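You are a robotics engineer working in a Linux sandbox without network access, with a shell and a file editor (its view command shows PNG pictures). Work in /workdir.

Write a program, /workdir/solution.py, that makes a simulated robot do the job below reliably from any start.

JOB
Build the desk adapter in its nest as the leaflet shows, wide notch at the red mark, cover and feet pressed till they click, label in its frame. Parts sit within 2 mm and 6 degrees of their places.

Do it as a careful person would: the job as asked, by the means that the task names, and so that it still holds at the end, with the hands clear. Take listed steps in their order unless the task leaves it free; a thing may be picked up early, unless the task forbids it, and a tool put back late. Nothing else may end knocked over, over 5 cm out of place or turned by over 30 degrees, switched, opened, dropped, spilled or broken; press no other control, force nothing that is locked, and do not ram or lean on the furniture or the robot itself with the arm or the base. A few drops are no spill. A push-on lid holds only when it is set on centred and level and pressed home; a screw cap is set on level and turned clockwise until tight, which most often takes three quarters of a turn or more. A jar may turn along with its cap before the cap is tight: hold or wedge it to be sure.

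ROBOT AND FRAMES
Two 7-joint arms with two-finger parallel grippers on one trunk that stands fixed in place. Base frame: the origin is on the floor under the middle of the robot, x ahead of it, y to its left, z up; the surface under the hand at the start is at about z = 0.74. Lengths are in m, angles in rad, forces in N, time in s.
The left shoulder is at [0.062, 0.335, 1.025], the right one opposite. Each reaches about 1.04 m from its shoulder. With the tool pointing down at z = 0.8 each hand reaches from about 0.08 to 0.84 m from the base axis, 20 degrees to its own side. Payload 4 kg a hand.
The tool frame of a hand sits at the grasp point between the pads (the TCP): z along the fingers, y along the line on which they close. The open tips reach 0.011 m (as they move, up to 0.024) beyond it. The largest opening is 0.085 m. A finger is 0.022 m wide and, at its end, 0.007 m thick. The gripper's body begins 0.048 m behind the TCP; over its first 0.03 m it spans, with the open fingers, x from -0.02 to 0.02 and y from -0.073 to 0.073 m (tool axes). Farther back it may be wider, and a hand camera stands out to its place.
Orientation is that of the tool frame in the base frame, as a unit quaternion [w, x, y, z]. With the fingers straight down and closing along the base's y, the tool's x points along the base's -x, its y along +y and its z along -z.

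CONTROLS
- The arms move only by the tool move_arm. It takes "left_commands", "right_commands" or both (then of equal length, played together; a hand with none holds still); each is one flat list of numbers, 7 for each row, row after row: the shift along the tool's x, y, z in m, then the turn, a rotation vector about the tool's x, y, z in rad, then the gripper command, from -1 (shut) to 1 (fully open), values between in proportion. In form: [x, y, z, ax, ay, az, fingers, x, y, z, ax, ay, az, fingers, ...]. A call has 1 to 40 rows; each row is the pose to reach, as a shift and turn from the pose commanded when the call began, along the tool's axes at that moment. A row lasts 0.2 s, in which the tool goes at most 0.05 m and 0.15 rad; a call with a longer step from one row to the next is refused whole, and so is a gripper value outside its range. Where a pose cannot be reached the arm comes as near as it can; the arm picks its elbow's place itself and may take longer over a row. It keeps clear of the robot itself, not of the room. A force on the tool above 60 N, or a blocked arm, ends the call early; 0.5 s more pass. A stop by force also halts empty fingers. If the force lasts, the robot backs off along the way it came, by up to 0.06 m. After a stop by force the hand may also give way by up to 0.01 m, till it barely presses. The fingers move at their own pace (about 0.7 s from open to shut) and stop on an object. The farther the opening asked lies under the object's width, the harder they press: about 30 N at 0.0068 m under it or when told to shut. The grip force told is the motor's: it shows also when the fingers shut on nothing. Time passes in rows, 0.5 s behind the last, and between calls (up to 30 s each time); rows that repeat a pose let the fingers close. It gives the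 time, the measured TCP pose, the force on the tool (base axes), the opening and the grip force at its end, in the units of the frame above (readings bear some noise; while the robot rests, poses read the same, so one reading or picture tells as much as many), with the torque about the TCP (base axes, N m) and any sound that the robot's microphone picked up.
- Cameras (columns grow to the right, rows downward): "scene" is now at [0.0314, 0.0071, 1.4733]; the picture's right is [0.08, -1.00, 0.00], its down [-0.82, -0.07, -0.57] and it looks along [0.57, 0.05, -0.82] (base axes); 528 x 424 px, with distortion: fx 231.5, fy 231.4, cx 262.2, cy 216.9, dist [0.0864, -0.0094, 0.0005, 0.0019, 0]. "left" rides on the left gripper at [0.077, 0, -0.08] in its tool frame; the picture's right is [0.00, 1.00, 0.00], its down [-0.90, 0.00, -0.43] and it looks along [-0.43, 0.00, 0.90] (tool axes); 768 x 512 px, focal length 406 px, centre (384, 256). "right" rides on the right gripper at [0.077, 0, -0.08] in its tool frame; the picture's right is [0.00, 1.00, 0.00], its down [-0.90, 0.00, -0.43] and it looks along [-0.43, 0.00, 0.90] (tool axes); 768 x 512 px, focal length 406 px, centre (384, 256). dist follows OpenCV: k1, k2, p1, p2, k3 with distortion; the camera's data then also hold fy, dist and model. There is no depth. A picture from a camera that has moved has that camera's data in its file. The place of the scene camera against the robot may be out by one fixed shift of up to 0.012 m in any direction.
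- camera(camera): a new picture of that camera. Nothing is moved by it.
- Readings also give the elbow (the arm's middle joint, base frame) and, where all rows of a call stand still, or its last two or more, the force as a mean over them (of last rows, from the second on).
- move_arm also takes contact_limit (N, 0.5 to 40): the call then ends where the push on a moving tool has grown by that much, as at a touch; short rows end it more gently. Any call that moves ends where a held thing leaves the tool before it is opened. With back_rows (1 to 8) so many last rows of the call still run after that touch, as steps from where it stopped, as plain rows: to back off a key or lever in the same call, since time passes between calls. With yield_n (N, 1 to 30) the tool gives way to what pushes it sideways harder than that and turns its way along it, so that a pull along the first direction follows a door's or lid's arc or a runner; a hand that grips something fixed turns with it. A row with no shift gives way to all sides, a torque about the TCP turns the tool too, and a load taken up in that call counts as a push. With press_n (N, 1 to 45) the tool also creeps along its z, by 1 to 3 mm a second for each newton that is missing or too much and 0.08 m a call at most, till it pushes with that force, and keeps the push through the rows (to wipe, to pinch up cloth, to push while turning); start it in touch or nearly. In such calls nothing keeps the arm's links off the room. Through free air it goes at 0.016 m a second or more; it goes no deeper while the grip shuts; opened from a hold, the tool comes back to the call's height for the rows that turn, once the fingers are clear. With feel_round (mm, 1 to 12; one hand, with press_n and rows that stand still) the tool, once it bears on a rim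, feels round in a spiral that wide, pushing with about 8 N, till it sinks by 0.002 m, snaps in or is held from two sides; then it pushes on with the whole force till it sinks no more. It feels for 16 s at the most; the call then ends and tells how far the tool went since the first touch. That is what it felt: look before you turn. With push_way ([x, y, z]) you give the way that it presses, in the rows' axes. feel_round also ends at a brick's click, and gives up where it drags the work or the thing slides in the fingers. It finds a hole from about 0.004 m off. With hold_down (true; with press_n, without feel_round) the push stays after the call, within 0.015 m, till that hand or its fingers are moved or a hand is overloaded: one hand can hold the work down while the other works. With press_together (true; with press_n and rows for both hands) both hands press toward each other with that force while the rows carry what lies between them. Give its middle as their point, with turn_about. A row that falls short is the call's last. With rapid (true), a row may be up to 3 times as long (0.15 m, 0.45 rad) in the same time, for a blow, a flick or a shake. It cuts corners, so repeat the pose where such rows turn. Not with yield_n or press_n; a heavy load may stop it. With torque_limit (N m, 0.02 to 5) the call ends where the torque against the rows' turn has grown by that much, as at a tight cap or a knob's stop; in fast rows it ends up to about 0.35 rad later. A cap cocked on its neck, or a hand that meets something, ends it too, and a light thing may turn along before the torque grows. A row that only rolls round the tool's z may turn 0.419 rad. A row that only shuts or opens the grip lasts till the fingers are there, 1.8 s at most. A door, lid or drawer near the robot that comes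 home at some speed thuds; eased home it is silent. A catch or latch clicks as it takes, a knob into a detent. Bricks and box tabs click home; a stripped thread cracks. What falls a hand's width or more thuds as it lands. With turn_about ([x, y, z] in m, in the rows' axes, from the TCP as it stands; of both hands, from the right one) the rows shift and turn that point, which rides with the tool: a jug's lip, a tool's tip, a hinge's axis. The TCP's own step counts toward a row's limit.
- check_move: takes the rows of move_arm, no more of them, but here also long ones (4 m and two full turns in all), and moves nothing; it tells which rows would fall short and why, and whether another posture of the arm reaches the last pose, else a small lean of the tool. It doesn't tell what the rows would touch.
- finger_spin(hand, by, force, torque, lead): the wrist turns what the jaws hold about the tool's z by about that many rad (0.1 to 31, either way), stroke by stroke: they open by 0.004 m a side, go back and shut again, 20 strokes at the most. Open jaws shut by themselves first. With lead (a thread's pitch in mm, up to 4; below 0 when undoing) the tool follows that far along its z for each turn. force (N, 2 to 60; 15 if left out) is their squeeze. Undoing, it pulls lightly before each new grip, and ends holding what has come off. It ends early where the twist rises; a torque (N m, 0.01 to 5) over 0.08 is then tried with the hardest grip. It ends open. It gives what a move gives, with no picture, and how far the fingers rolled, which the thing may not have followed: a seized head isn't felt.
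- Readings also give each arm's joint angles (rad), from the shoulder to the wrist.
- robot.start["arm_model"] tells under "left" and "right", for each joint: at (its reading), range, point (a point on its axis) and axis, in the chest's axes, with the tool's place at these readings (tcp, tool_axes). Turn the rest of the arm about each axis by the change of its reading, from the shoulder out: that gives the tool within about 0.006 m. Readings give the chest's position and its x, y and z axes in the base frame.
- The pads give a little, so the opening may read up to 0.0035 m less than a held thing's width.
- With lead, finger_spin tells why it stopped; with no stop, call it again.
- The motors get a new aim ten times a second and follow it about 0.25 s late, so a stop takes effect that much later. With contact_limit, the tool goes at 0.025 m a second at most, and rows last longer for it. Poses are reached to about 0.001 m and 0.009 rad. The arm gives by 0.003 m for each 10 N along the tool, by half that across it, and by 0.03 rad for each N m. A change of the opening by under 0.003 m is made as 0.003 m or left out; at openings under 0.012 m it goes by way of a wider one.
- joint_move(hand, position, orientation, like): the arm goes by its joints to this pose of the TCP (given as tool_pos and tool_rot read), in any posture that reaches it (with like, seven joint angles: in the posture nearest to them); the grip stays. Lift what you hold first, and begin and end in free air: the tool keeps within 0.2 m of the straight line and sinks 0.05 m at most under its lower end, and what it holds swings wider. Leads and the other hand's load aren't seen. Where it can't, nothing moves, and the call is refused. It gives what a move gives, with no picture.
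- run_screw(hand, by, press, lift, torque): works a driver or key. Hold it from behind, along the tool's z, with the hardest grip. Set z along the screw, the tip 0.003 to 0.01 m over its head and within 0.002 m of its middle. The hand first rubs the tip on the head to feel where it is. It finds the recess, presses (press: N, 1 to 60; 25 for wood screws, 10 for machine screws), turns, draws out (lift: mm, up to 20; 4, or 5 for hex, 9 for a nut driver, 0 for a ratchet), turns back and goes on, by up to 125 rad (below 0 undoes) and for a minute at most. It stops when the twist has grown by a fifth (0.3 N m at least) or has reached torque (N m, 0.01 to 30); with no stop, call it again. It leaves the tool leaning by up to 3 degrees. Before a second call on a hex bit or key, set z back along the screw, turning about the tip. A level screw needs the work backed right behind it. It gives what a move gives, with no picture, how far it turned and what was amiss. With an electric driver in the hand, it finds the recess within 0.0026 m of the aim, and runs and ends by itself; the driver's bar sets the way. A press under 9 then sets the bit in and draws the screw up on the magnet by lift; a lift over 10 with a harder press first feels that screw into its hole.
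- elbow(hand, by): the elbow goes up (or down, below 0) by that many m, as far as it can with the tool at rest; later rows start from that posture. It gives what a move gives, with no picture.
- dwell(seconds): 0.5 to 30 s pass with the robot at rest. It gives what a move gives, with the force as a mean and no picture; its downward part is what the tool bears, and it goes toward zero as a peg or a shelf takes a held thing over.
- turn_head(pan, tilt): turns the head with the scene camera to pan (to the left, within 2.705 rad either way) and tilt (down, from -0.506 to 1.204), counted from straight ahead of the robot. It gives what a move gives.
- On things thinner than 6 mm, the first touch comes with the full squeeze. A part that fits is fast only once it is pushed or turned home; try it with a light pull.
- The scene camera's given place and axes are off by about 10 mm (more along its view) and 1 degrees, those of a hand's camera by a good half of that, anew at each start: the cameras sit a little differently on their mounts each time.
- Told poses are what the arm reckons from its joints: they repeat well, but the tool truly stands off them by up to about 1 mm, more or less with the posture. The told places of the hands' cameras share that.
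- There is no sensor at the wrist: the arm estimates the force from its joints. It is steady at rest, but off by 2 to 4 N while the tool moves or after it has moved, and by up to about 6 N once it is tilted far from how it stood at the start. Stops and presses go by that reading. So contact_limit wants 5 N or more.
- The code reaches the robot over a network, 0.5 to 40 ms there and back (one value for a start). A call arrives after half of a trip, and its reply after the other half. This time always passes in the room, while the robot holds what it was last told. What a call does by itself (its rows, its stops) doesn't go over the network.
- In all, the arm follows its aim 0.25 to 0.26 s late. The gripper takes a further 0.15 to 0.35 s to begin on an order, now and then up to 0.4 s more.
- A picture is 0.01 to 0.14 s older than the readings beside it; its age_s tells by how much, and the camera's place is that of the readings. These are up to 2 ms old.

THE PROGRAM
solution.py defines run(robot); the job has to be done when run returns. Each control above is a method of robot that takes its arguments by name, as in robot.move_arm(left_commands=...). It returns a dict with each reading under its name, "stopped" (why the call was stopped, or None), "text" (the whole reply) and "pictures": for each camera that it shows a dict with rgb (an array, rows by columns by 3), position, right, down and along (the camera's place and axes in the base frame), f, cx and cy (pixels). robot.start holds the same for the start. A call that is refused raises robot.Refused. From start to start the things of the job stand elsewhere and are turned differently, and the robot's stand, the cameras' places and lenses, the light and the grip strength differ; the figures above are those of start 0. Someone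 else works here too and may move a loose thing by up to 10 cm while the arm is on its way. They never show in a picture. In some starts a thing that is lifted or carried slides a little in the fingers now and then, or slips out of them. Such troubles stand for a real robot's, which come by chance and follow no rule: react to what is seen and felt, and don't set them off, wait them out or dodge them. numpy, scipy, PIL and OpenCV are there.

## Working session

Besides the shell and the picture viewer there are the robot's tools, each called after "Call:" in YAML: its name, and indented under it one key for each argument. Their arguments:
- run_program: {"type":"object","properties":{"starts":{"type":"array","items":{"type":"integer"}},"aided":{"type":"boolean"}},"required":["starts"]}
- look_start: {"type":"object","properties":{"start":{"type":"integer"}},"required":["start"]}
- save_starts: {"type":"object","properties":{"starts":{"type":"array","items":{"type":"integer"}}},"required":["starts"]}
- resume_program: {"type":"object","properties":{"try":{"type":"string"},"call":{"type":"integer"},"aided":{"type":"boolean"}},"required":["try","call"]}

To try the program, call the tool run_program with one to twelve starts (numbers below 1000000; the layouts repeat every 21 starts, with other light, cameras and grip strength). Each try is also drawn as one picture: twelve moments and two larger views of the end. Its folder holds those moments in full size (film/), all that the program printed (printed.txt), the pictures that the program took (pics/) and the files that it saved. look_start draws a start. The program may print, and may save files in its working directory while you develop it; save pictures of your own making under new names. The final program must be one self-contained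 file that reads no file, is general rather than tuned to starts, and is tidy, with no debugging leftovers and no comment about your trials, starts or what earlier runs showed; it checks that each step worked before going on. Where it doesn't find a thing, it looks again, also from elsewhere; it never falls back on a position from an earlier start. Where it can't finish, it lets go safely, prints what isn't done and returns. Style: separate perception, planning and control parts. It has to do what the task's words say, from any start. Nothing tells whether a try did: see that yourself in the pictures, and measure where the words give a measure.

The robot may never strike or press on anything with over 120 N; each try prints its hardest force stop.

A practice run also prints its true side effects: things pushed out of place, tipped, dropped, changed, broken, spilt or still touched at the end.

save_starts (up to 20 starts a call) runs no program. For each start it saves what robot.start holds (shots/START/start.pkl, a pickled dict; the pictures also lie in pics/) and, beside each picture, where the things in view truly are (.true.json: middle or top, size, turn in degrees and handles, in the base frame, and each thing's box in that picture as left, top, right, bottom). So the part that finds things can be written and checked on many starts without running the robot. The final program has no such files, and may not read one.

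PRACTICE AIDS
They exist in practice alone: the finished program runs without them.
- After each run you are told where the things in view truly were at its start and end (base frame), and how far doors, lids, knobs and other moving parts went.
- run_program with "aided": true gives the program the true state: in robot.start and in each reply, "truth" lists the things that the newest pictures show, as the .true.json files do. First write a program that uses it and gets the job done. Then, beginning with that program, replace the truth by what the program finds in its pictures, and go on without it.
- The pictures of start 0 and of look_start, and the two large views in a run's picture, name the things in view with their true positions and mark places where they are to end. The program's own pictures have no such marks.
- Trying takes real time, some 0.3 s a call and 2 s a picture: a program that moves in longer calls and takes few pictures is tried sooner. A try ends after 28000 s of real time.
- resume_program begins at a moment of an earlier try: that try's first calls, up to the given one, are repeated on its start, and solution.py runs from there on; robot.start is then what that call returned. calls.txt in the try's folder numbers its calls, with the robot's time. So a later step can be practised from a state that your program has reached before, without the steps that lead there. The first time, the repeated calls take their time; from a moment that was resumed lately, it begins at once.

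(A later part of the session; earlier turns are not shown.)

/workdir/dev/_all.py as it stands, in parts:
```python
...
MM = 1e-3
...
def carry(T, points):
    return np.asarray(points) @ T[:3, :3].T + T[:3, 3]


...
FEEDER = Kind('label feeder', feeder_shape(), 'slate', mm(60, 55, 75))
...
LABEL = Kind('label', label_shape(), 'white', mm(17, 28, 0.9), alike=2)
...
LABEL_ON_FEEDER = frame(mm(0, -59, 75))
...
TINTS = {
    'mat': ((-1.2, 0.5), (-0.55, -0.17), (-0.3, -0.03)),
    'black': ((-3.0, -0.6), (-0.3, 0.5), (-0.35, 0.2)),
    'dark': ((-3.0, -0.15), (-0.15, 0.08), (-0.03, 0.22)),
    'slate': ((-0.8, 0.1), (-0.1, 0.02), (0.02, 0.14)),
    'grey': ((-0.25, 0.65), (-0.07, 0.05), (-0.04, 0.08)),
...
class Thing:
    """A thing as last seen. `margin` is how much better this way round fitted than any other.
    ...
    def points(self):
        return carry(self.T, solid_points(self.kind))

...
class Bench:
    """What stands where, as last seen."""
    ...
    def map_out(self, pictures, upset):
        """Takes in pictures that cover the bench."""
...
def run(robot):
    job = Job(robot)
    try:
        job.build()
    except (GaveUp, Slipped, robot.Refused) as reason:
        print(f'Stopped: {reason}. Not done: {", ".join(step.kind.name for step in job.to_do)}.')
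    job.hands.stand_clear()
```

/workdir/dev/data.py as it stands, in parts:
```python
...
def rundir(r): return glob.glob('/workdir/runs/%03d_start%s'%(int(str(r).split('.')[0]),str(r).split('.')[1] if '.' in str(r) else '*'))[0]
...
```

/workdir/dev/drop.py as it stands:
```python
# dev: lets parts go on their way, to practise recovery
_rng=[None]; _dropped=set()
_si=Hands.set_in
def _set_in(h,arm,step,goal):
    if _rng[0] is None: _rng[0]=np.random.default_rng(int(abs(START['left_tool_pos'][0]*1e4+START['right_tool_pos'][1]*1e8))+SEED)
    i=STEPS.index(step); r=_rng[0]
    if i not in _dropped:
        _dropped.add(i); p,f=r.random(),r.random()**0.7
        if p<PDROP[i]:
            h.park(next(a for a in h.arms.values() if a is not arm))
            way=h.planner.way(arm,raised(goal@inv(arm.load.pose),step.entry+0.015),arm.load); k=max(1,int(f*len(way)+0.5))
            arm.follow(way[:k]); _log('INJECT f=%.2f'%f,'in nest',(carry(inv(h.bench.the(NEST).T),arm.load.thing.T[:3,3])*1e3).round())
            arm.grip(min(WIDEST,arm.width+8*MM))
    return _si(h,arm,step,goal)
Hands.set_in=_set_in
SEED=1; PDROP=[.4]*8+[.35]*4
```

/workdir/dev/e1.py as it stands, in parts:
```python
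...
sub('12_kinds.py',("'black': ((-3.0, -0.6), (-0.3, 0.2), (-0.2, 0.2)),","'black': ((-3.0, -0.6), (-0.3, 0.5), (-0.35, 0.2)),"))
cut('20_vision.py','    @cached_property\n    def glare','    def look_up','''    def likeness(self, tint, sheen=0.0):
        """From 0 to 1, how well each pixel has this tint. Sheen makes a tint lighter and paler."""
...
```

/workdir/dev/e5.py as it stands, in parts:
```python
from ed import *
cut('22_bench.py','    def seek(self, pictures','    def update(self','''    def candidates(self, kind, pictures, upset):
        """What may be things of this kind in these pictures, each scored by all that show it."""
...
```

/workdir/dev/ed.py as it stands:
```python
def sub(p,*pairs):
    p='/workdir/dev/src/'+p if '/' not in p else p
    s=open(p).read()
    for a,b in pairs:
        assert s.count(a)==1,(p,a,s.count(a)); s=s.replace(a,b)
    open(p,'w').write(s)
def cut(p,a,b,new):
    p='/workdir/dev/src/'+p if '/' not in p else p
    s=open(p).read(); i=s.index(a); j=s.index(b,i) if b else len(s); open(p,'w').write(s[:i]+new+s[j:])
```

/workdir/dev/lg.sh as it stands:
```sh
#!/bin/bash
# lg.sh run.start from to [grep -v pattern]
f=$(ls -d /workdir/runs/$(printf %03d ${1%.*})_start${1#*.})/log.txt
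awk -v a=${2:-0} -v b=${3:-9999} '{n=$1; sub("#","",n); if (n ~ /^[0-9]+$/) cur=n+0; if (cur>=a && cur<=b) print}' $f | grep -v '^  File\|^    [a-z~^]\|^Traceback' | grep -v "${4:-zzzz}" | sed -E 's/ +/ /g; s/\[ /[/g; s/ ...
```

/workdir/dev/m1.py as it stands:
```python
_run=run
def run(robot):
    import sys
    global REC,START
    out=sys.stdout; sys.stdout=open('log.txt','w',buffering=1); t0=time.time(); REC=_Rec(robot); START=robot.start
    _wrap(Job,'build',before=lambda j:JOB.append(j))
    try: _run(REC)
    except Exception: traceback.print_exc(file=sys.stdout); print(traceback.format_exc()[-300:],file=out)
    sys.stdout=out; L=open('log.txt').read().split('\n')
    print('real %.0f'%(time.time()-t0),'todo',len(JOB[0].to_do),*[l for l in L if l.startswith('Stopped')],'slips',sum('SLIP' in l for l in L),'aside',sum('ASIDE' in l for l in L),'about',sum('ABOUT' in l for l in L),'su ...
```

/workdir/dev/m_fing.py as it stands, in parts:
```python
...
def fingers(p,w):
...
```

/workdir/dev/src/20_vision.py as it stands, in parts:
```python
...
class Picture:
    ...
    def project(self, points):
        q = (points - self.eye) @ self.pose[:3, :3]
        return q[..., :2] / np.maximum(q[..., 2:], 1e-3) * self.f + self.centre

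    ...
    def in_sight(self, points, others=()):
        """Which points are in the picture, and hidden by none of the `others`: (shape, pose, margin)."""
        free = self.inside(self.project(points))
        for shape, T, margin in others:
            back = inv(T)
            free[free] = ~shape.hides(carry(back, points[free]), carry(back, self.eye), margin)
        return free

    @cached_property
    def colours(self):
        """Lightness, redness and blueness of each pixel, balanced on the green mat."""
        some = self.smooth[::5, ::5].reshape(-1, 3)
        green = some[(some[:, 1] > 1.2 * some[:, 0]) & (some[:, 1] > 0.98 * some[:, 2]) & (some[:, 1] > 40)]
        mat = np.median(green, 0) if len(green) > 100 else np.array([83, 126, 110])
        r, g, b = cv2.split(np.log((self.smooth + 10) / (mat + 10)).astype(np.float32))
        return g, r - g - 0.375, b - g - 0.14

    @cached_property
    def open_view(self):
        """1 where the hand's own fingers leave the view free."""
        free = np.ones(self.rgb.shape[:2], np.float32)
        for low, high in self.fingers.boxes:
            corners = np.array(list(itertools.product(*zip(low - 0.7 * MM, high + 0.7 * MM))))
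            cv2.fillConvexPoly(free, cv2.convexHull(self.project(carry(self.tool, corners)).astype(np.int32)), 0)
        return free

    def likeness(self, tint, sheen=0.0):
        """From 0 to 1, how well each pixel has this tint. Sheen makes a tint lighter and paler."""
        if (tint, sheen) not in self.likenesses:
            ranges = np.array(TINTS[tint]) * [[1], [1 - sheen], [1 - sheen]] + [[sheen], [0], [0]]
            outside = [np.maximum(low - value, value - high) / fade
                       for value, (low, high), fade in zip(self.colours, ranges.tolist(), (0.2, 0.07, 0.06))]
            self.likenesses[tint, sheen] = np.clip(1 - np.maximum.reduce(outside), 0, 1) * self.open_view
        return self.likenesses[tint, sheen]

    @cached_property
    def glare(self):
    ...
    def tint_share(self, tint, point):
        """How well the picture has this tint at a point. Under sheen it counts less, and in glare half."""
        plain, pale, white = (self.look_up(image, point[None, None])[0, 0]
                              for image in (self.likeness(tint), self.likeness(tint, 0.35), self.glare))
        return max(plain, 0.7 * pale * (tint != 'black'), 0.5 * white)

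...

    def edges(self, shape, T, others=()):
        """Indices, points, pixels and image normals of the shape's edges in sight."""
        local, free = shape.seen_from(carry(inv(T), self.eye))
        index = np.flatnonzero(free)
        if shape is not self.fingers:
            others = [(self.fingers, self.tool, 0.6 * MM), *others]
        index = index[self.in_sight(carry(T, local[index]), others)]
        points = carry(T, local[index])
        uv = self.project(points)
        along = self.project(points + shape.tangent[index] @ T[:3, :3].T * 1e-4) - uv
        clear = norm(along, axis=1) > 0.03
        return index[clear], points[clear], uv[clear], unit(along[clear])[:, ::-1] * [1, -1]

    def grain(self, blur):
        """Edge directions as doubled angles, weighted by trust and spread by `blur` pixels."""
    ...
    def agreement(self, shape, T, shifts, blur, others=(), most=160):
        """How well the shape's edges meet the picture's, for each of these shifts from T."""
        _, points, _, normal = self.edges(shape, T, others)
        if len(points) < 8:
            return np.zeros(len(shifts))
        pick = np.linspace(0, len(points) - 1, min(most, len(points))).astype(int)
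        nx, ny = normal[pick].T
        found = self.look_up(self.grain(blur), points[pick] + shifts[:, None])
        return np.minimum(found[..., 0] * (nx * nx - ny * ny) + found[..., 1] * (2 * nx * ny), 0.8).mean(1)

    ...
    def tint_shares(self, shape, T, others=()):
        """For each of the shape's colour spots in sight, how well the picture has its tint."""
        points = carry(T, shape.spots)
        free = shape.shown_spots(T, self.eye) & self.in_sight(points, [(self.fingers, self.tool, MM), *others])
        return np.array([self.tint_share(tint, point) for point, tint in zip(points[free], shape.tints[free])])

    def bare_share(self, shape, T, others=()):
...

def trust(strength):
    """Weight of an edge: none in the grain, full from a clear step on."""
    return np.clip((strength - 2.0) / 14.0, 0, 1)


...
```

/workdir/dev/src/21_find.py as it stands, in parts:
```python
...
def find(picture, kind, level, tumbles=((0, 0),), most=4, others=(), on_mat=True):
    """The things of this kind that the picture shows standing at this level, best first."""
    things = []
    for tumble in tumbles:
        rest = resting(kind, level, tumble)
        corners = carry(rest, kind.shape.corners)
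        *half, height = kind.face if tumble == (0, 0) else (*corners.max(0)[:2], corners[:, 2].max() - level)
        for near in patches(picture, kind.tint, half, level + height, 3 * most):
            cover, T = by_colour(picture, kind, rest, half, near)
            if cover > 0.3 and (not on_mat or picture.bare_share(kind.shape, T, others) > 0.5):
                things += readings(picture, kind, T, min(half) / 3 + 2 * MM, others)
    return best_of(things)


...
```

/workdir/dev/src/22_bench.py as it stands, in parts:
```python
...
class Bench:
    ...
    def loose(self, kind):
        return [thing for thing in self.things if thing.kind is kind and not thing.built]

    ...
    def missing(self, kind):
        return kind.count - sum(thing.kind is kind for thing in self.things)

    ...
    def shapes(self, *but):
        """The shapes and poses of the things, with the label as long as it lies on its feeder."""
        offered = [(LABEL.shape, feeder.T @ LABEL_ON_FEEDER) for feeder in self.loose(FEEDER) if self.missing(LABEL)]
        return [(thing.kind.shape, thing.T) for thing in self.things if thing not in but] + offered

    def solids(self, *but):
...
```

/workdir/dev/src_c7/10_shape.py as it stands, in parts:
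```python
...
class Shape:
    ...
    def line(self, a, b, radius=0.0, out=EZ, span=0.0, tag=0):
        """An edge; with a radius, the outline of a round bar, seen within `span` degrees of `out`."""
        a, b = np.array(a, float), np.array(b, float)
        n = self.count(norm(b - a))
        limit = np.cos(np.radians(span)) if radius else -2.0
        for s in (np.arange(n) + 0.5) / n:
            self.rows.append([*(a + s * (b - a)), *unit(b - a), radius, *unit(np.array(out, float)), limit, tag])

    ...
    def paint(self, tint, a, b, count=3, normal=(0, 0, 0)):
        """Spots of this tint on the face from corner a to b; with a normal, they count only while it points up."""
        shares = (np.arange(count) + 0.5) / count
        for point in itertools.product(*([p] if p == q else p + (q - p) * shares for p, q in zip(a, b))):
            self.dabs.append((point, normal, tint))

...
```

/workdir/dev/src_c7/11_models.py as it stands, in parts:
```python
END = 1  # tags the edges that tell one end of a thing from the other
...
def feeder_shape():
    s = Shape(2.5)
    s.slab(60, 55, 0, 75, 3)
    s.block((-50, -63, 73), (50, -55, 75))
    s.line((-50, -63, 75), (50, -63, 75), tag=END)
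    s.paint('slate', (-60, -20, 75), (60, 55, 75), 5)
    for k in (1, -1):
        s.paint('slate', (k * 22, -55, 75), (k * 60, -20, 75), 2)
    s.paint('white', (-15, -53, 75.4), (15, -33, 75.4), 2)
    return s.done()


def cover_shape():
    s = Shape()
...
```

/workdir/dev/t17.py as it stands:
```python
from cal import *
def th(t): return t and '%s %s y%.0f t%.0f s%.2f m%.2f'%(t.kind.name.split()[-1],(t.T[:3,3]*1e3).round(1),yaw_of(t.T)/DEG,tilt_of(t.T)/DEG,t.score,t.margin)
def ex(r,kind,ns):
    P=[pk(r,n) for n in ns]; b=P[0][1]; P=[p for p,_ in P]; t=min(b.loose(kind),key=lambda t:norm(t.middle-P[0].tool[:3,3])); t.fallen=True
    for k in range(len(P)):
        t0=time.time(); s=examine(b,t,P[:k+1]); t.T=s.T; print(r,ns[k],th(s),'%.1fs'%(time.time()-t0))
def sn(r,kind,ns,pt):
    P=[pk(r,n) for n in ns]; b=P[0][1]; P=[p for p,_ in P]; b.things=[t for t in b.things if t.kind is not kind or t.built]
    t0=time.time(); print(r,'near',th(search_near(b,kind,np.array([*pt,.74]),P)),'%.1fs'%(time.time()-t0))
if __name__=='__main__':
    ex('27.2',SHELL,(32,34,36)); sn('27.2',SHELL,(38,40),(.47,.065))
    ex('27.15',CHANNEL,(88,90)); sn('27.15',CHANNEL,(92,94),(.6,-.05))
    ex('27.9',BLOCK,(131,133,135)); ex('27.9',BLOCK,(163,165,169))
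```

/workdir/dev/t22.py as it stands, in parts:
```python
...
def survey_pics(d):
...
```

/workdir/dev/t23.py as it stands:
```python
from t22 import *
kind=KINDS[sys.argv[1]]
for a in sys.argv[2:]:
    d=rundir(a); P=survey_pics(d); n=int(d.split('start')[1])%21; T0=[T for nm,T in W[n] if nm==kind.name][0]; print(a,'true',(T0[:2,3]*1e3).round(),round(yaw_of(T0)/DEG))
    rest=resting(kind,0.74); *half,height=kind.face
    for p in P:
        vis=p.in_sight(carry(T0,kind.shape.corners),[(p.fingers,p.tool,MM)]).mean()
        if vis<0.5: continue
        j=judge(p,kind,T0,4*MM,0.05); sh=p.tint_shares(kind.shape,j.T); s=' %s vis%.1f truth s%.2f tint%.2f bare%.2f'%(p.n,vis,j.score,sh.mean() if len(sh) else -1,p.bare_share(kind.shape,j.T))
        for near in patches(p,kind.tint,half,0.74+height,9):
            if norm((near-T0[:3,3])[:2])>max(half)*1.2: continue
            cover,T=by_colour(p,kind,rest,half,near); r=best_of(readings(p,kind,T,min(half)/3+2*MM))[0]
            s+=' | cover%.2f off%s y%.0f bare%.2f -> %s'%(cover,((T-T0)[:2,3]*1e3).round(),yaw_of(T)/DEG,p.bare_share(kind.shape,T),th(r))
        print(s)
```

```bash
cd /workdir/dev; cat > e6.py <<'EOF'
from ed import *
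sub('22_bench.py',('''        offered = [(LABEL.shape, feeder.T @ LABEL_ON_FEEDER) for feeder in self.loose(FEEDER) if self.missing(LABEL)]
        return [(thing.kind.shape, thing.T) for thing in self.things if thing not in but] + offered
''','''        things = [thing for thing in self.things if thing not in but]
        offered = [(LABEL.shape, thing.T @ LABEL_ON_FEEDER) for thing in things if thing.kind is FEEDER and self.missing(LABEL)]
        return [(thing.kind.shape, thing.T) for thing in things] + offered
'''))
sub('11_models.py',('''    s.line((-50, -63, 75), (50, -63, 75), tag=END)
    s.paint('slate', (-60, -20, 75), (60, 55, 75), 5)
    for k in (1, -1):
        s.paint('slate', (k * 22, -55, 75), (k * 60, -20, 75), 2)
    s.paint('white', (-15, -53, 75.4), (15, -33, 75.4), 2)
''','''    s.paint('slate', (-60, -20, 75), (60, 55, 75), 5)
    for k in (1, -1):
        s.line((k * 19, -63, 75), (k * 50, -63, 75))
        s.paint('slate', (k * 22, -55, 75), (k * 60, -20, 75), 2)
        s.line((k * 17, -87, 75.9), (k * 17, -31, 75.9), tag=END)  # the label that it offers
        s.line((-17, k * 28 - 59, 75.9), (17, k * 28 - 59, 75.9), tag=END)
    s.paint('white', (-15, -61, 75.9), (15, -33, 75.9), 3)
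'''))
EOF
python e6.py; cat src/10_shape.py | sed -n 1,114p; python t23.py 'label feeder' 33.73 33.62 25.17
```

```text
# ========================================================================================== Models


class Shape:
    """Sampled edges of a thing, boxes that fill it and spots of its colours. Built in mm, kept in m."""

    def __init__(self, spacing=1.5):
        self.spacing = spacing
        self.rows, self.blocks, self.dabs = [], [], []

    def count(self, length):
        return max(1, int(round(length / self.spacing)))

    def line(self, a, b, radius=0.0, out=EZ, span=0.0, tag=0):
        """An edge; with a radius, the outline of a round bar, seen within `span` degrees of `out`."""
        a, b = np.array(a, float), np.array(b, float)
        n = self.count(norm(b - a))
        limit = np.cos(np.radians(span)) if radius else -2.0
        for s in (np.arange(n) + 0.5) / n:
            self.rows.append([*(a + s * (b - a)), *unit(b - a), radius, *unit(np.array(out, float)), limit, tag])

    def path(self, points, closed=False, **kw):
        points = list(points)
        for a, b in zip(points, points[1:] + points[:closed]):
            self.line(a, b, **kw)

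    def outline(self, hx, hy, z, cut=0.0, y=0.0, **kw):
        """A level rectangle without its corners."""
        for s in (-1, 1):
            self.line((s * hx, y - hy + cut, z), (s * hx, y + hy - cut, z), **kw)
            self.line((cut - hx, y + s * hy, z), (hx - cut, y + s * hy, z), **kw)

    def ring(self, centre, radius, axis=2, tag=0):
        u, v = np.eye(3)[(axis + 1) % 3], np.eye(3)[(axis + 2) % 3]
        n = max(12, self.count(2 * np.pi * radius))
        for a in np.arange(n) * 2 * np.pi / n:
            point = np.array(centre) + radius * (u * np.cos(a) + v * np.sin(a))
            self.rows.append([*point, *(v * np.cos(a) - u * np.sin(a)), 0, *EZ, -2, tag])

    def rod(self, a, b, radius, **kw):
        """The two outlines of a cylinder, and its filling."""
        a, b = np.array(a, float), np.array(b, float)
        for sign in (1, -1):
            self.line(a, b, radius=sign * radius, span=180, **kw)
        axis = int(np.argmax(abs(b - a)))
        for wide in (0.38, 0.7, 0.92):
            half = np.roll([0, wide, np.sqrt(1 - wide ** 2)], axis) * radius
            self.block(a - half, b + half)

    def block(self, a, b):
        self.blocks.append([np.minimum(a, b), np.maximum(a, b)])

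    def box(self, hx, hy, z0, z1, y=0.0, cut=0.5):
        self.block((-hx, y - hy, z0), (hx, y + hy, z1))
        self.outline(hx, hy, z1, cut, y)
        self.outline(hx, hy, z0, cut, y)
        for sx, sy in QUADRANTS:
            self.line((sx * hx, y + sy * hy, z0 + cut), (sx * hx, y + sy * hy, z1 - cut))

    def slab(self, hx, hy, z0, z1, fillet):
        """A box with rounded upper edges."""
        self.block((-hx, -hy, z0), (hx, hy, z1 - fillet))
        self.block((fillet - hx, fillet - hy, z0), (hx - fillet, hy - fillet, z1))
        self.outline(hx, hy, z0 + 0.3, 4)
        for k in (-1, 1):
            x, y, z = k * (hx - fillet), k * (hy - fillet), z1 - fillet
            self.line((x, 4 - hy, z), (x, hy - 4, z), fillet, (k, 0, 1), 45)
            self.line((4 - hx, y, z), (hx - 4, y, z), fillet, (0, k, 1), 45)

    def paint(self, tint, a, b, count=3, normal=(0, 0, 0)):
        """Spots of this tint on the face from corner a to b; with a normal, they count only while it points up."""
        shares = (np.arange(count) + 0.5) / count
        for point in itertools.product(*([p] if p == q else p + (q - p) * shares for p, q in zip(a, b))):
            self.dabs.append((point, normal, tint))

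    def paint_box(self, tint, hx, hy, height):
        for k, z in ((-1, 0), (1, height)):
            self.paint(tint, (k * hx, -hy, 0), (k * hx, hy, height), 4, k * EX)
            self.paint(tint, (-hx, k * hy, 0), (hx, k * hy, height), 4, k * EY)
            self.paint(tint, (-hx, -hy, z), (hx, hy, z), 4, k * EZ)

    def done(self):
        spots, self.normals, self.tints = (np.array([dab[k] for dab in self.dabs]) for k in range(3))
        self.spots = spots * MM
        rows = np.array(self.rows)
        self.point, self.tangent, self.radius = rows[:, :3] * MM, rows[:, 3:6], rows[:, 6] * MM
        self.out, self.limit, self.tag = rows[:, 7:10], rows[:, 10], rows[:, 11].astype(int)
        self.boxes = np.array(self.blocks, float).reshape(-1, 2, 3) * MM
        self.bounds = np.array([self.boxes[:, 0].min(0), self.boxes[:, 1].max(0)])
        self.corners = np.array(list(itertools.product(*self.bounds.T)))
        return self

    def hides(self, points, eye, grow=-0.12 * MM):
        """Which points are hidden from the eye, both in the shape's own frame."""
        near, far = 0.0, 1.0
        for k in range(3):
            way = eye[k] - points[:, k, None]
            way = 1.0 / np.where(abs(way) < 1e-9, 1e-9, way)
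            a, b = ((self.boxes[:, end, k] + margin - points[:, k, None]) * way for end, margin in enumerate((-grow, grow)))
            near, far = np.maximum(near, np.minimum(a, b)), np.minimum(far, np.maximum(a, b))
        return (far > near).any(1)

    def shown_spots(self, T, eye):
        """Which colour spots count for this eye while the shape stands at T."""
        lit = (self.normals @ T[2, :3] > 0.5) | ~self.normals.any(1)
        return lit & ~self.hides(self.spots, carry(inv(T), eye), -0.2 * MM)

    def seen_from(self, eye):
        """The edge points for this eye, and which of them the shape itself leaves in sight."""
        side = unit(np.cross(self.tangent, eye - self.point))
        facing = (side * self.out).sum(1)
        side *= np.where(self.limit > -1, np.sign(facing), 1.0)[:, None]
        points = self.point + side * self.radius[:, None]
        return points, (abs(facing) >= self.limit) & ~self.hides(points, eye)
33.73 true [513. 254.] -72
 0000left vis1.0 truth s0.91 tint1.00 bare1.00 | cover0.94 off[-7. -0.] y111 bare0.98 -> feeder [511.5 253.9 739.3] y-72 t0 s0.91 m0.36
 0005 vis0.5 truth s0.71 tint1.00 bare0.96 | cover0.70 off[23. -0.] y111 bare0.83 -> feeder [536.4 262.3 739.8] y-73 t0 s0.45 m0.05
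 0007 vis1.0 truth s0.91 tint1.00 bare0.50 | cover0.97 off[ 1. -0.] y111 bare0.50 -> feeder [511.1 254.3 739.2] y-72 t0 s0.91 m0.37
 0009 vis0.8 truth s0.79 tint1.00 bare1.00 | cover0.95 off[ 1. -6.] y14 bare1.00 -> feeder [510.9 253.7 739.6] y-73 t0 s0.76 m0.13
33.62 true [577. 279.] -83
 0000left vis0.9 truth s0.86 tint1.00 bare0.85 | cover0.94 off[-5. -3.] y97 bare0.85 -> feeder [576.9 280.  738.7] y-83 t0 s0.86 m0.32
 0005 vis0.8 truth s0.80 tint1.00 bare0.77 | cover0.97 off[ 3. -3.] y97 bare0.83 -> feeder [576.9 279.2 739.2] y-83 t0 s0.81 m0.30
 0007 vis1.0 truth s0.85 tint0.95 bare0.71 | cover0.89 off[-5. -3.] y97 bare0.76 -> feeder [577.3 279.2 739.5] y-83 t0 s0.85 m0.35
 0009 vis0.6 truth s0.85 tint1.00 bare1.00 | cover0.94 off[-5. -3.] y97 bare1.00 -> feeder [577.5 279.7 739.5] y-83 t0 s0.85 m0.31
25.17 true [527. 302.] -103
 0000left vis1.0 truth s0.83 tint1.00 bare0.80 | cover0.91 off[-13.  -4.] y69 bare0.80 -> feeder [526.  301.2 739.5] y-103 t0 s0.83 m0.32
 0005 vis0.5 truth s0.73 tint1.00 bare0.82 | cover0.75 off[31. -4.] y69 bare1.00 -> feeder [556.3 294.7 739.9] y-103 t0 s0.47 m0.09
 0007 vis1.0 truth s0.85 tint1.00 bare0.50 | cover0.91 off[ 1. -4.] y83 bare0.50 -> feeder [526.  300.8 739.8] y-103 t0 s0.85 m0.35
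 0009 vis0.5 truth s0.76 tint1.00 bare0.98 | cover0.92 off[1. 1.] y83 bare1.00 -> feeder [527.3 301.3 739.5] y-102 t0 s0.76 m0.26
```

```bash
cd /workdir/dev; sed -i 's/picture.bare_share(kind.shape, T, others) > 0.5/picture.bare_share(kind.shape, T, others) >= 0.5/' src/21_find.py; W=150 ./lg.sh 33.60 32 75 | grep -v TANGLED | head -50; echo;  W=150 ./lg.sh 33.74 45 160 | grep -v TANGLED | head -90
```

```text
 33 100 inspect True [-0.4 0.6 0.0 -0.0 0. -0.0] m0.7 free [-0.4 0.6 -0.0 -0.0 0.0 -0.0] m0.7 tint 0.86/32
 33 100 === STEP 1 shield channel
 35 104 close True channel [524.9 -210.3 740.2] y27 t0 s0.7 m1.00
 35 104 plan ('left', 'final', 'lean 8/8 roll 0 head -0 open 16')
 40 116 probe True F [0.3 0.1 0.6] end [-0.3 0.3 -0.5]
 42 118 held m0.8 [-0.4 -0.0 0.0 0.2 0. 0.1] marks 91
 43 120 pick True w 50.8 channel [524.5 -210.7 755.1] y-153 t0 s0.7 m1.00
 45 123 miss [-0.7 -0.7 29.9 -0.0 0.0 0.0] lag [0.2 -0.3 0.5] k0.9 base [-0.4 0.6 -0.1]
 47 126 miss [0.1 -0.3 22. -0.0 -0.0 0.0] lag [0.8 -0.3 0.4] k0.9 base [-0.4 0.5 -0.1]
 48 130 probe False F [-0.5 -0.5 6.3] end [-0.0 -0.4 4.1]
 49 130 miss [0.4 0.8 2.6 0.5 -0.0 -0.0] lag [-0.2 -0.2 0.1] k0.5 base [-0.4 0.6 -0.1]
 51 131 miss [-0.0 0.1 2.6 0.1 0. 0.] lag [0.3 -0.6 2.7] k0.5 base [-0.4 0.6 -0.0]
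 53 135 set_in False click False
 53 135 ASIDE
 #57 {'contact_limit': 5}  touch
 57 146 probe False F [-0.3 -0.5 2.4] end [0.9 1.3 1.9]
 61 151 close True channel [449.8 -14.9 739.4] y-0 t0 s0.8 m1.00
 61 151 plan ('left', 'final', 'lean 0/0 roll -0 head -0 open 16')
 65 156 probe True F [1.1 -1. 0.] end [-1.3 -0.5 -0.4]
 67 158 held m0.7 [-0.9 0.0 -0.4 -0.0 0.2 -0.1] marks 66
 68 161 pick True w 50.8 channel [450.0 -15.9 754.4] y-0 t0 s0.8 m1.00
 70 164 miss [-0.4 -0.7 31.0 0.3 -0.1 0.1] lag [1.3 -0.5 -0.8] k0.8 base [-0.3 0.6 0.0]
 72 166 miss [0.1 -0.4 21.9 -0.1 0.4 0.2] lag [1.3 0.0 -0.6] k0.9 base [-0.3 0.6 -0.0]
 #73 {'contact_limit': 7}  touch
 73 170 probe False F [-0.3 0.9 -0.3] end [-1.2 -0.1 5.7]
 74 170 SLID m0.8 [0.0 -0.1 -0.4 0.0 0.9 0.0] marks 66
 74 170 miss [0.2 1.2 3.4 1.3 0.0 -0.3] lag [-0.4 -0.2 -0.2] k0.3 base [-0.4 0.7 -0.0]

 46 77 miss [0.9 0.0 30.4 0.0 0.2 -0.1] lag [0.0 1.0 -0.5] k0.6 base [0.5 0.5 -0.1]
 48 80 miss [-0.0 -0.1 22.2 0.1 -0.3 0.2] lag [0.1 0.8 -0.6] k0.7 base [0.4 0.5 -0.0]
 #49 {'contact_limit': 7}  touch
 49 82 probe False F [-2.8 1.8 2.4] end [0.5 -0.9 16.8]
 50 82 miss [0.2 0.4 14.2 0.0 -0.3 0.2] lag [0.1 0.0 -0.1] k0.6 base [0.5 0.5 -0.0]
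 52 85 miss [0.3 0.3 17.6 0.1 -0.3 0.2] lag [0.2 0.2 -0.2] k0.7 base [0.5 0.5 -0.0]
 54 86 miss [-0.2 0.1 17.0 0.0 0.2 -0.2] lag [0.4 -0.2 -0.0] k0.6 base [0.5 0.5 -0.0]
 55 90 probe False F [-4.2 0.2 4.9] end [-0.0 -0.1 4.1]
 56 90 miss [0.0 0.3 1.9 0.2 0.1 -0.2] lag [-0.0 0.3 0.0] k0.5 base [0.5 0.6 -0.0]
 58 94 set_in True click False
 60 96 inspect False [-0.0 1.3 2.0 2.9 -0.1 -0.1] m0.8 free [-0.0 1.4 1.9 3.1 -0.0 -0.1] m0.8 tint 0.60/43
 62 100 inspect False [-0.0 1.6 2.1 3.0 0.3 -0.1] m0.8 free [-0.0 1.6 2.1 3.0 0.4 -0.1] m0.8 tint 0.94/29
 66 112 inspect False [-0.2 1.9 2.2 2.9 0.5 -0.1] m0.7 free [-0.2 1.9 2.2 2.9 0.5 -0.1] m0.7 tint 0.93/43
 70 118 close True channel [611.8 133.2 757.3] y-90 t3 s0.7 m1.00
 70 118 plan ('left', 'final', 'lean 3/-0 roll 1 head 0 open 16')
 74 129 probe True F [-3. 2.7 -0.3] end [-0.9 -0.1 -1.6]
 76 131 held m0.8 [0.0 0.0 -0.2 0.1 0.1 -0.1] marks 65
 77 132 pick True w 51.2 channel [612.1 134.3 772.7] y-90 t3 s0.7 m1.00
 79 134 miss [0.6 -1.2 29.3 -0.2 -0.0 0.3] lag [1.2 -0.0 0.5] k0.8 base [-0.3 0.5 -0.2]
 81 136 miss [-0.1 0.0 22.7 -0.1 -0.0 0.2] lag [0.8 -0.3 0.0] k0.8 base [-0.3 0.5 -0.1]
 #82 {'contact_limit': 7}  touch
 82 140 probe False F [-4.5 1.7 2.] end [-0.4 -0.2 5.2]
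 83 140 miss [0.6 1. 3.7 0.6 -0.1 -0.2] lag [0.1 0.1 -0.3] k0.9 base [-0.1 0.5 -0.1]
 85 142 miss [0.0 0.4 6.4 0.0 0.3 -0.1] lag [0.2 0.0 -0.0] k0.8 base [-0.3 0.4 -0.2]
 87 144 miss [0.2 0.4 7.3 0.1 -0.1 -0.1] lag [0.0 0.1 0.0] k0.8 base [-0.3 0.4 -0.2]
 88 146 probe True F [-3.4 1.1 3.3] end [-0.0 0.1 2.0]
 89 146 miss [-0.3 -0.0 -0.1 0.1 -0.1 -0.1] lag [0.1 -0.4 -1.9] k0.6 base [-0.2 0.5 -0.2]
 91 150 set_in True click False
 93 152 inspect True [-0.4 -0.0 -0.0 0.0 -0.0 0.0] m0.9 free [-0.4 -0.0 0.0 0.1 -0.0 0.0] m0.9 tint 0.58/43
 93 152 === STEP 2 circuit board
 95 154 close True board [445.6 32.1 739.9] y76 t0 s0.8 m0.31
 95 154 plan ('left', 'final', 'lean 0/0 roll -0 head -90 open 16')
 99 164 probe True F [-2.1 1.9 0.3] end [-0.0 0.0 1.5]
 101 165 held m0.7 [-0.3 0.1 -0.6 0.0 -0.2 -0.1] marks 125
 102 167 pick True w 30.7 board [446.2 31.7 755.4] y76 t0 s0.8 m0.31
 104 172 miss [-0.1 -0.1 35.6 -0.3 0.1 0.3] lag [0.4 -0.3 -0.2] k0.7 base [-0.2 0.5 -0.2]
 106 175 miss [-0.3 -0.1 26.9 -0.3 0.0 -0.1] lag [0.0 -0.5 0.5] k0.7 base [-0.1 0.5 -0.2]
 107 180 probe True F [-3.9 1.2 2.3] end [-0.1 0.3 1.9]
 108 180 SLID m0.6 [-0.2 0.1 0.1 0.0 0.0 -0.1] marks 41
 108 180 miss [-0.1 0.3 -0.2 0.2 -0.1 0.0] lag [-0.1 -0.3 -1.8] k0.3 base [-0.1 0.5 -0.2]
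 110 183 set_in True click False
 112 186 inspect True [-0.1 0.4 0.0 0.1 0. 0.0] m0.7 free [0.2 0.6 0.6 0.7 -0.2 -0.1] m0.7 tint 1.00/29
 112 186 === STEP 3 output block
 117 196 close True block [532.9 -166.2 739.8] y-78 t0 s0.8 m0.10
 117 196 plan ('right', 'final', 'lean -0/-0 roll 0 head -0 open 16')
 121 202 probe True F [-1. 1.3 1.4] end [0.2 -0.1 1.3]
 123 204 held m0.7 [-0.3 0.2 0.0 -0.1 -0.2 0.0] marks 59
 124 205 pick True w 16.1 block [532.9 -166.1 755.0] y-78 t0 s0.8 m0.10
 126 208 miss [0.3 -0.6 31.6 -0.1 0.1 -0.0] lag [-0.5 0.0 -2.6] k0.9 base [-0.3 0.5 -0.2]
 128 211 miss [0.0 -0.1 21.5 -0.0 0.1 -0.0] lag [-0.3 0.1 -2.3] k0.9 base [-0.2 0.6 -0.2]
 #129 {'contact_limit': 7}  touch
 129 215 probe False F [-1.6 1.5 0.8] end [-0.1 0.8 11.8]
 130 215 miss [-0.4 -0.4 7.3 -0.0 -0.3 -0.0] lag [-0.2 0.0 0.0] k0.8 base [-0.2 0.6 -0.2]
 132 216 miss [-0.4 -1.2 10.2 -0.0 -0.2 -0.0] lag [0.6 0.2 0.2] k1.0 base [-0.2 0.6 -0.2]
 134 218 miss [0.2 -0.2 11.2 -0.0 0.1 -0.0] lag [0.8 0.5 -0.7] k0.9 base [-0.2 0.6 -0.2]
 135 220 probe True F [-4. 0.6 0.9] end [-1.8 -0.1 1.2]
 136 220 miss [-0.3 -1.0 -1.1 -0.1 0.1 0.0] lag [1.6 0.1 -1.0] k0.8 base [-0.2 0.6 -0.2]
 138 225 set_in True click False
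 140 227 inspect True [-0.3 0.0 0.0 -0.0 0.0 0.1] m0.9 free [-0.7 0.5 1.2 -0.3 1.2 -0.4] m0.8 tint 0.70/22
 140 227 === STEP 4 inlet
 142 230 close True inlet [725.7 46.2 740.0] y-73 t0 s0.8 m0.24
 142 230 plan ('left', 'final', 'lean 8/8 roll -0 head -0 open 16')
 147 243 probe True F [-2.7 0.9 0.6] end [-2.1 -2.6 0.5]
 150 246 held m0.5 [0.2 0.0 -0.1 -0.0 0.4 -0.0] marks 142
 151 248 pick True w 23.9 inlet [724.8 44.9 755.4] y-73 t1 s0.8 m0.24
 153 250 miss [1.7 -1.0 31.5 0.2 0.0 -0.1] lag [1.8 2.7 -0.5] k0.9 base [-0.3 0.6 -0.2]
 155 254 set_in False click False
 155 254 ASIDE
 159 270 probe True F [-1.1 1.6 2.] end [0.7 0.7 0.2]
```

```bash
cd /workdir/dev; cat src/62_label.py; cat src/00_geometry.py | head -60; cat build.py
```

```text
class Labelling:
    """Both hands at the label. One carries it by an edge. The other watches, and pins it down, since its glue
    holds on to the lower finger. Once it lies flat it sticks, so it has to be right before it is let go."""

    PULL = np.array([0.45 * MM, -0.3 * MM, 0, 0, 0, -0.9 * DEG])  # how it gives as the finger leaves its edge at +x

    def __init__(self, hands, label, pinch):
        self.hands, self.bench, self.label, self.pinch = hands, hands.bench, label, pinch
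        self.arm, self.watcher = hands.arms[pinch.side], hands.arms[pinch.watcher]

    @property
    def screens(self):
        return [(finger_shape(round(self.arm.width, 4)), self.arm.pose, 2.5 * MM)]

    def sight(self):
        """Sees the label through the watcher's camera. Returns the picture, or None if it doesn't show the label."""
        picture = self.watcher.picture()
        T = sight_label(picture, self.label.T, 8 * MM, self.screens)
        if T is None:
            return None
        self.label.T = T
        if self.arm.load:
            self.arm.load.pose = inv(self.arm.pose) @ T
        return picture

    def watch(self, T):
        self.watcher.opening = 0.0
        return self.hands.travel(self.watcher, self.pinch.watching(T))

    def take(self):
        """Pinches the label where it overhangs the feeder, and draws it off. Returns whether it came."""
        arm, pinch, label = self.arm, self.pinch, self.label
        ready = backed(label.T @ pinch.grip, 0.04)
        self.hands.park(self.watcher)
        self.hands.park(arm)
        arm.opening = pinch.opening
        if not (arm.unfold(arm.linkage.within(raised(ready, 0.15))) and self.watch(label.T) and self.sight()):
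            return False
        arm.follow([raised(ready, 0.04)], speed=0.12)
        if not (arm.probe([ready], 7, 0.025) and self.sight() and arm.probe([stepped(label.T @ pinch.grip, arm.lag)], 7, 0.025)):
            arm.follow([frame(EZ * (arm.aim - ready)[2, 3]) @ ready], speed=0.05)
            return False
        arm.grip(0.0)
        arm.load = Load(label, 0.0, inv(pinch.grip))
        arm.follow([label.T @ frame(mm(0, -40, 12)) @ inv(label.T) @ arm.aim], speed=0.03)
        if not self.sight():
            arm.load = None
            arm.grip(pinch.opening)
        return arm.load is not None

    def bring(self):
        place = self.bench.place_for(LABEL_STEP)
        over = raised(self.pinch.slanted(place) @ inv(self.arm.load.pose), 0.02)
        self.hands.rise(self.watcher, 0.06, 0.2)
        self.arm.follow([raised(self.arm.aim, 0.025), raised(over, 0.045), over], speed=0.12)

    def set_down(self, lead):
        """Steers the label by sight till its far edge touches, `lead` off its place. Returns whether it was seen."""
        arm, bench, lags = self.arm, self.bench, []
        self.watch(bench.place_for(LABEL_STEP))
        for height in (7 * MM, 4 * MM, None):
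            picture = self.sight()
            if picture is None:
                return False
            sight_work(bench, picture)
            lags.append(arm.lag)
            goal = self.pinch.slanted(stepped(bench.place_for(LABEL_STEP), lead))
            aim = stepped(goal @ inv(arm.load.pose), np.mean(lags[-2:], 0))
            if height:
                arm.follow([raised(aim, height)], speed=0.03)
        arm.probe([raised(aim, -1.5 * MM)], 5, 0.005)
        return True

    def pin(self):
        """Holds the far edge down with the watcher's finger tips. Returns how far off it would lie if flat, or None."""
        watcher, pinch, place = self.watcher, self.pinch, self.bench.place_for(LABEL_STEP)
        pull = pinch.grip[:3, 2]
        behind = carry(pinch.grip, EZ * tip_beyond(0))
        point = behind + pull * (-14 * MM * pinch.edge - behind[0]) / pull[0]
        T = fingertip_on(carry(place, point + mm(0, 3, 1.5)), pinch.watcher_axes(place))
        watcher.follow([raised(T, 0.025), raised(T, 7 * MM)], speed=0.06)
        watcher.probe([raised(stepped(T, watcher.lag), -5 * MM)], 5, 0.01)
        watcher.push(20, hold_down=True)
        picture = watcher.picture()
        sight_work(self.bench, picture)
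        place = self.bench.place_for(LABEL_STEP)
        seen = sight_leaning(picture, pinch.slanted(place), place @ pinch.far, self.screens)
        if seen is None:
            return None
        edge = inv(place) @ seen @ pinch.far
        return step_between(frame(), flat(*edge[:2, 3], 0, yaw_of(edge)) @ inv(pinch.far))

    def lay(self):
        """Pins the label in its frame, anew if it isn't true there, and draws the finger from under it."""
        pull = self.PULL * [self.pinch.edge, 1, 1, 1, 1, self.pinch.edge]
        lead = -pull
        self.bring()
        for attempt in range(8):
            if not self.set_down(lead):
                return False
            off = self.pin()
            miss = np.zeros(6) if off is None else off + pull
            if off is not None and norm([*miss[:2] / (0.85 * MM), miss[5] / (2.2 * DEG)]) < 1 + 0.1 * attempt or attempt == 7:
                break
            lead = lead - 0.4 * miss
            self.hands.rise(self.watcher, 0.025, 0.05)
            self.hands.rise(self.arm, 5 * MM, 0.03)
        self.arm.load = None
        self.arm.grip(5 * MM)
        self.arm.follow([backed(self.arm.aim, 0.04)], speed=0.1)
        self.label.T = self.bench.place_for(LABEL_STEP)
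        return True

    def withdraw(self):
        """Takes both hands away, and turns the level one down again."""
        self.hands.rise(self.watcher)
        self.hands.park(self.watcher)
        self.hands.rise(self.arm, self.bench.level + 0.23 - self.arm.aim[2, 3], 0.15)
        self.arm.unfold(self.hands.planner.rest_pose(self.arm.side))
"""Builds the desk adapter in its nest.

Geometry and Models hold the arithmetic and the shapes of the things. Perception finds the things
in the pictures of the hand cameras, Planning chooses hands, grips and ways, Control moves the arms,
and Job goes through the leaflet, checking each step before the next.

Poses are 4x4 matrices in the base frame. Each part's own origin is the middle of its underside,
and its own y points to the red mark once it is in its place.
"""
import itertools
import re
from contextlib import suppress
from dataclasses import dataclass, replace
from functools import cached_property, lru_cache

import cv2
import numpy as np
from scipy.spatial.transform import Rotation

# ======================================================================================== Geometry

MM = 1e-3
DEG = np.pi / 180
EX, EY, EZ = np.eye(3)
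QUADRANTS = ((1, 1), (-1, 1), (-1, -1), (1, -1))
norm, inv = np.linalg.norm, np.linalg.inv


def turn(vector):
    """Rotation matrix of a rotation vector."""
    return cv2.Rodrigues(np.asarray(vector, float))[0]


def turn_of(R):
    return Rotation.from_matrix(R).as_rotvec()


def swing(a, b):
    """The shortest turn from the direction a to the direction b, as a rotation vector."""
    axis = np.cross(a, b)
    return unit(axis) * np.arctan2(norm(axis), a @ b)


def frame(p=(0, 0, 0), R=None):
    T = np.eye(4)
    T[:3, 3] = p
    if R is not None:
        T[:3, :3] = R
    return T


def flat(x, y, z, yaw=0.0):
    return frame((x, y, z), turn(EZ * yaw))


def carry(T, points):
    return np.asarray(points) @ T[:3, :3].T + T[:3, 3]


def raised(T, height):
"""python build.py [tail.py]: joins src/*.py (and a dev tail) into solution.py"""
import sys,glob
def source(): return '\n\n'.join(open(f).read().rstrip('\n')+'\n' for f in sorted(glob.glob('/workdir/dev/src/*.py')))
if __name__=='__main__':
    s=source()+''.join('\n\n'+open(t).read() for t in sys.argv[1:])
    compile(s,'solution.py','exec'); open('/workdir/solution.py','w').write(s); print(s.count('\n'),'lines')
```

```bash
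cd /workdir/dev; rm -rf src_c8; cp -r src src_c8
sed -i 's/^SEED=.*/SEED=2; PDROP=[.15]*8+[.15]*4/' drop.py; python build.py tail.py hooks.py drop.py m1.py
```

```text
2546 lines
```

Call:
run_program:
  starts: [82,96,81,92,98,100,93,94]

```text
start 82: the simulator could not run this start; take another

start 96: the simulator could not run this start; take another

start 81: the simulator could not run this start; take another

start 92: the simulator could not run this start; take another

start 98: the simulator could not run this start; take another

start 100: the simulator could not run this start; take another

start 93: the simulator could not run this start; take another

start 94: the simulator could not run this start; take another
```

```bash
cd /workdir; ls runs | tail -10; df -h /workdir /tmp | cat; du -sh runs; free -m; ps aux --sort=-%cpu | head -8 | cut -c1-160; python -c "
import solution; print('imports ok')"; ls runs/033_start61 runs/034* 2>/dev/null | head -20
```

```text
033_start74
033_start75
034_start100
034_start81
034_start82
034_start92
034_start93
034_start94
034_start96
034_start98
Filesystem      Size  Used Avail Use% Mounted on
/dev/vda        252G  8.0G   74G  10% /
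/dev/vda        252G  8.0G   74G  10% /
6.4G	runs
               total        used        free      shared  buff/cache   available
Mem:            3984         364        3638          13         211        3619
Swap:              0           0           0
USER       PID %CPU %MEM    VSZ   RSS TTY      STAT START   TIME COMMAND
root        51  3.9  0.0      0     0 ?        S    07:28  26:03 [kswapd0]
root         1  0.5  0.3  67264 14448 ?        S<Ll 07:28   3:29 /process_api --firecracker-init --addr 0.0.0.0:2024 --max-ws-buffer-size 32768 --block-local-co
root       352  0.3  0.0      0     0 ?        I<   07:28   2:04 [kworker/1:1H-kblockd]
root     25958  0.1  0.0      0     0 ?        I    16:39   0:10 [kworker/0:2-cgroup_pidlist_destroy]
root     26324  0.1  0.0      0     0 ?        I    18:19   0:00 [kdamond.0]
root     25514  0.0  0.0      0     0 ?        I    16:32   0:06 [kworker/1:2-events]
imports ok
runs/033_start61:
log.txt
p0000left.pk
p0000right.pk
p0005.pk
p0007.pk
p0009.pk
p0012.pk
p0014.pk
pics
printed.txt
solution.py

runs/034_start100:
log.txt
p0000left.pk
p0000right.pk
p0005.pk
p0007.pk
p0009.pk
```

```bash
cd /workdir/runs; for d in 033_start61 034_*; do echo "$d $(stat -c %y $d/solution.py | cut -c12-19) -> $(stat -c %y $d/log.txt | cut -c12-19) | $(tail -1 $d/log.txt | cut -c1-100) | $(tail -c 200 $d/printed.txt)"; done; for d in 033_*; do echo "$d $(stat -c %y $d/p0000left.pk | cut -c12-19) -> $(stat -c %y $d/log.txt | cut -c12-19)"; done; dmesg 2>/dev/null | grep -i -E 'oom|killed' | tail -12 | cut -c1-220
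```

```text
033_start61 15:10:56 -> 15:11:29 |   14    25 mount right True [ 0.71  5.66 -1.68 -0.44 -0.54  0.36] | 
034_start100 16:54:14 -> 16:54:59 |   14    25 mount right True [ 0.11  0.19 -5.12 -0.25  0.66  0.12] | 
034_start81 16:53:34 -> 18:19:17 |   16    56 plan ('right', 'final', 'lean 8/8 roll -0 head 0 open 16') | 
034_start82 16:53:34 -> 18:19:17 |   16    57 plan ('right', 'final', 'lean 0/-0 roll 0 head 0 open 16') | 
034_start92 16:54:14 -> 18:19:33 |   15    29 === STEP 0 lower shell | 
034_start93 16:54:14 -> 18:19:36 |   14    25 === STEP 0 lower shell | 
034_start94 16:53:33 -> 18:19:18 |   16    57 plan ('right', 'final', 'lean 0/-0 roll 0 head -0 open 16') | 
034_start96 16:53:34 -> 18:19:17 |   16    57 plan ('left', 'final', 'lean 0/-0 roll -0 head -0 open 16') | 
034_start98 16:54:15 -> 18:19:38 |   14    25 === STEP 0 lower shell | 
033_start109 15:10:37 -> 15:49:03
033_start45 15:10:36 -> 15:49:46
033_start60 15:10:36 -> 15:55:05
033_start61 15:10:58 -> 15:11:29
033_start62 15:10:57 -> 15:40:42
033_start73 15:10:36 -> 15:42:02
033_start74 15:10:57 -> 15:44:44
033_start75 15:10:57 -> 16:32:17
```

```bash
cd /workdir/dev; cat > e7.py <<'EOF'
from ed import *
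cut('20_vision.py','''    @cached_property
    def open_view''','    def edges(self','''    @cached_property
    def open_view(self):
        """A mask of where the hand's own fingers leave the view free."""
        free = np.full(self.rgb.shape[:2], 255, np.uint8)
        for low, high in self.fingers.boxes:
            corners = np.array(list(itertools.product(*zip(low - 0.7 * MM, high + 0.7 * MM))))
            cv2.fillConvexPoly(free, cv2.convexHull(self.project(carry(self.tool, corners)).astype(np.int32)), 0)
        return free

    def likeness(self, tint):
        """A mask of how well each pixel has this tint."""
        if tint not in self.likenesses:
            self.likenesses[tint] = np.uint8(tint_match(self.colours, TINTS[tint]) * self.open_view)
        return self.likenesses[tint]

    def look_up(self, image, points):
        """The image's values at a table of points in the room; those of a mask run from 0 to 1."""
        values = cv2.remap(image, self.project(points).astype(np.float32), None, cv2.INTER_LINEAR)
        return values / np.float32(255) if image.dtype == np.uint8 else values

''')
sub('20_vision.py',('''        found = self.look_up(self.grain(blur), points[pick] + shifts[:, None])
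        return np.minimum(found[..., 0] * (nx * nx - ny * ny) + found[..., 1] * (2 * nx * ny), 0.8).mean(1)''',
'''        batches = (self.look_up(self.grain(blur), points[pick] + shifts[k:k + 500, None]) for k in range(0, len(shifts), 500))
        return np.concatenate([np.minimum(found[..., 0] * (nx * nx - ny * ny) + found[..., 1] * (2 * nx * ny), 0.8).mean(1)
                               for found in batches])'''),
('''        """For each of the shape's colour spots in sight, how well the picture has its tint."""''',
'''        """For each of the shape's colour spots in sight, how well the picture has its tint.

        Sheen makes a tint lighter and paler, which counts less; glare counts half.
        """'''),
('''        return np.array([self.tint_share(tint, point) for point, tint in zip(points[free], shape.tints[free])])
''','''        if not free.any():
            return np.zeros(0)
        light, red, _ = colours = [self.look_up(channel, points[None, free])[0] for channel in self.colours]
        ranges = np.moveaxis([TINTS[tint] for tint in shape.tints[free]], 0, -1)
        pale = tint_match(colours, [ranges[0] + 0.35, *ranges[1:] * 0.65]) * (shape.tints[free] != 'black')
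        return np.maximum.reduce([tint_match(colours, ranges), 0.7 * pale, 0.5 * ((light > 0.3) & (red > -0.1))])
'''),
('''def trust(strength):''','''def tint_match(colours, ranges):
    """From 0 to 1, how well lightness, redness and blueness lie in their ranges."""
    outside = [np.maximum(low - value, value - high) / fade for value, (low, high), fade in zip(colours, ranges, (0.2, 0.07, 0.06))]
    return np.clip(1 - np.maximum.reduce(outside), 0, 1)


def trust(strength):'''))
EOF
python e7.py; python t24.py; python - <<'EOF'
import cProfile,pstats,sys
sys.argv=['x']
from t22 import *
P=survey_pics(rundir('33.74')); b=Bench(); cProfile.run('b.map_out(P,())','/tmp/pr'); pstats.Stats('/tmp/pr').sort_stats('tottime').print_stats(10)
EOF
```

```text
import peak 86 MB now 86 0.6s
calib peak 182 MB now 182 1.5s
map peak 267 MB now 268 29.4s
nest [609.2 134.5 739.4] y-90 t0 s0.84 m0.15
feeder [553.1 416.6 739.1] y-74 t0 s0.86 m0.30
shell [586.6 -45.1 740. ] y-54 t0 s0.93 m0.13
cover [486.9 256.1 739.6] y-89 t0 s0.90 m0.00
board [446.2  33.  740.6] y76 t0 s0.86 m0.23
channel [471.7 162.8 739.8] y173 t0 s0.72 m1.00
pad [716.9 248.6 758. ] y80 t0 s0.96 m1.00
can [698.1 -29.6 739.8] y153 t0 s0.95 m0.15
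block [ 532.9 -166.   739.9] y-80 t0 s0.88 m0.20
inlet [724.8  45.5 740. ] y-75 t0 s0.87 m0.21
foot [781.4 413.4 740. ] y0 t0 s0.84 m1.00
foot [723.9 197.1 739.9] y-0 t0 s0.84 m1.00
foot [669.2 391.5 739.9] y0 t0 s0.84 m1.00
foot [593.8 215.4 740.1] y-1 t0 s0.83 m1.00
del peak 267 MB now 238 29.4s
Sat Dec 26 18:22:15 2026    /tmp/pr

         12097003 function calls in 30.417 seconds

   Ordered by: internal time
   List reduced from 314 to 10 due to restriction <10>

   ncalls  tottime  percall  cumtime  percall filename:lineno(function)
  1053297    4.259    0.000    4.259    0.000 /workdir/dev/_all.py:213(<genexpr>)
    64137    3.930    0.000    3.948    0.000 /workdir/dev/_all.py:598(project)
   117033    3.762    0.000    8.794    0.000 /workdir/dev/_all.py:207(hides)
    45662    2.361    0.000    2.361    0.000 {remap}
   394442    2.073    0.000    2.073    0.000 {method 'reduce' of 'numpy.ufunc' objects}
     4316    1.083    0.000    2.480    0.001 /workdir/dev/_all.py:733(settle)
   271981    0.925    0.000    0.954    0.000 /workdir/dev/_all.py:56(carry)
     4484    0.681    0.000    3.415    0.001 /workdir/dev/_all.py:677(find_edges)
    13046    0.677    0.000    9.853    0.001 /workdir/dev/_all.py:605(in_sight)
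```

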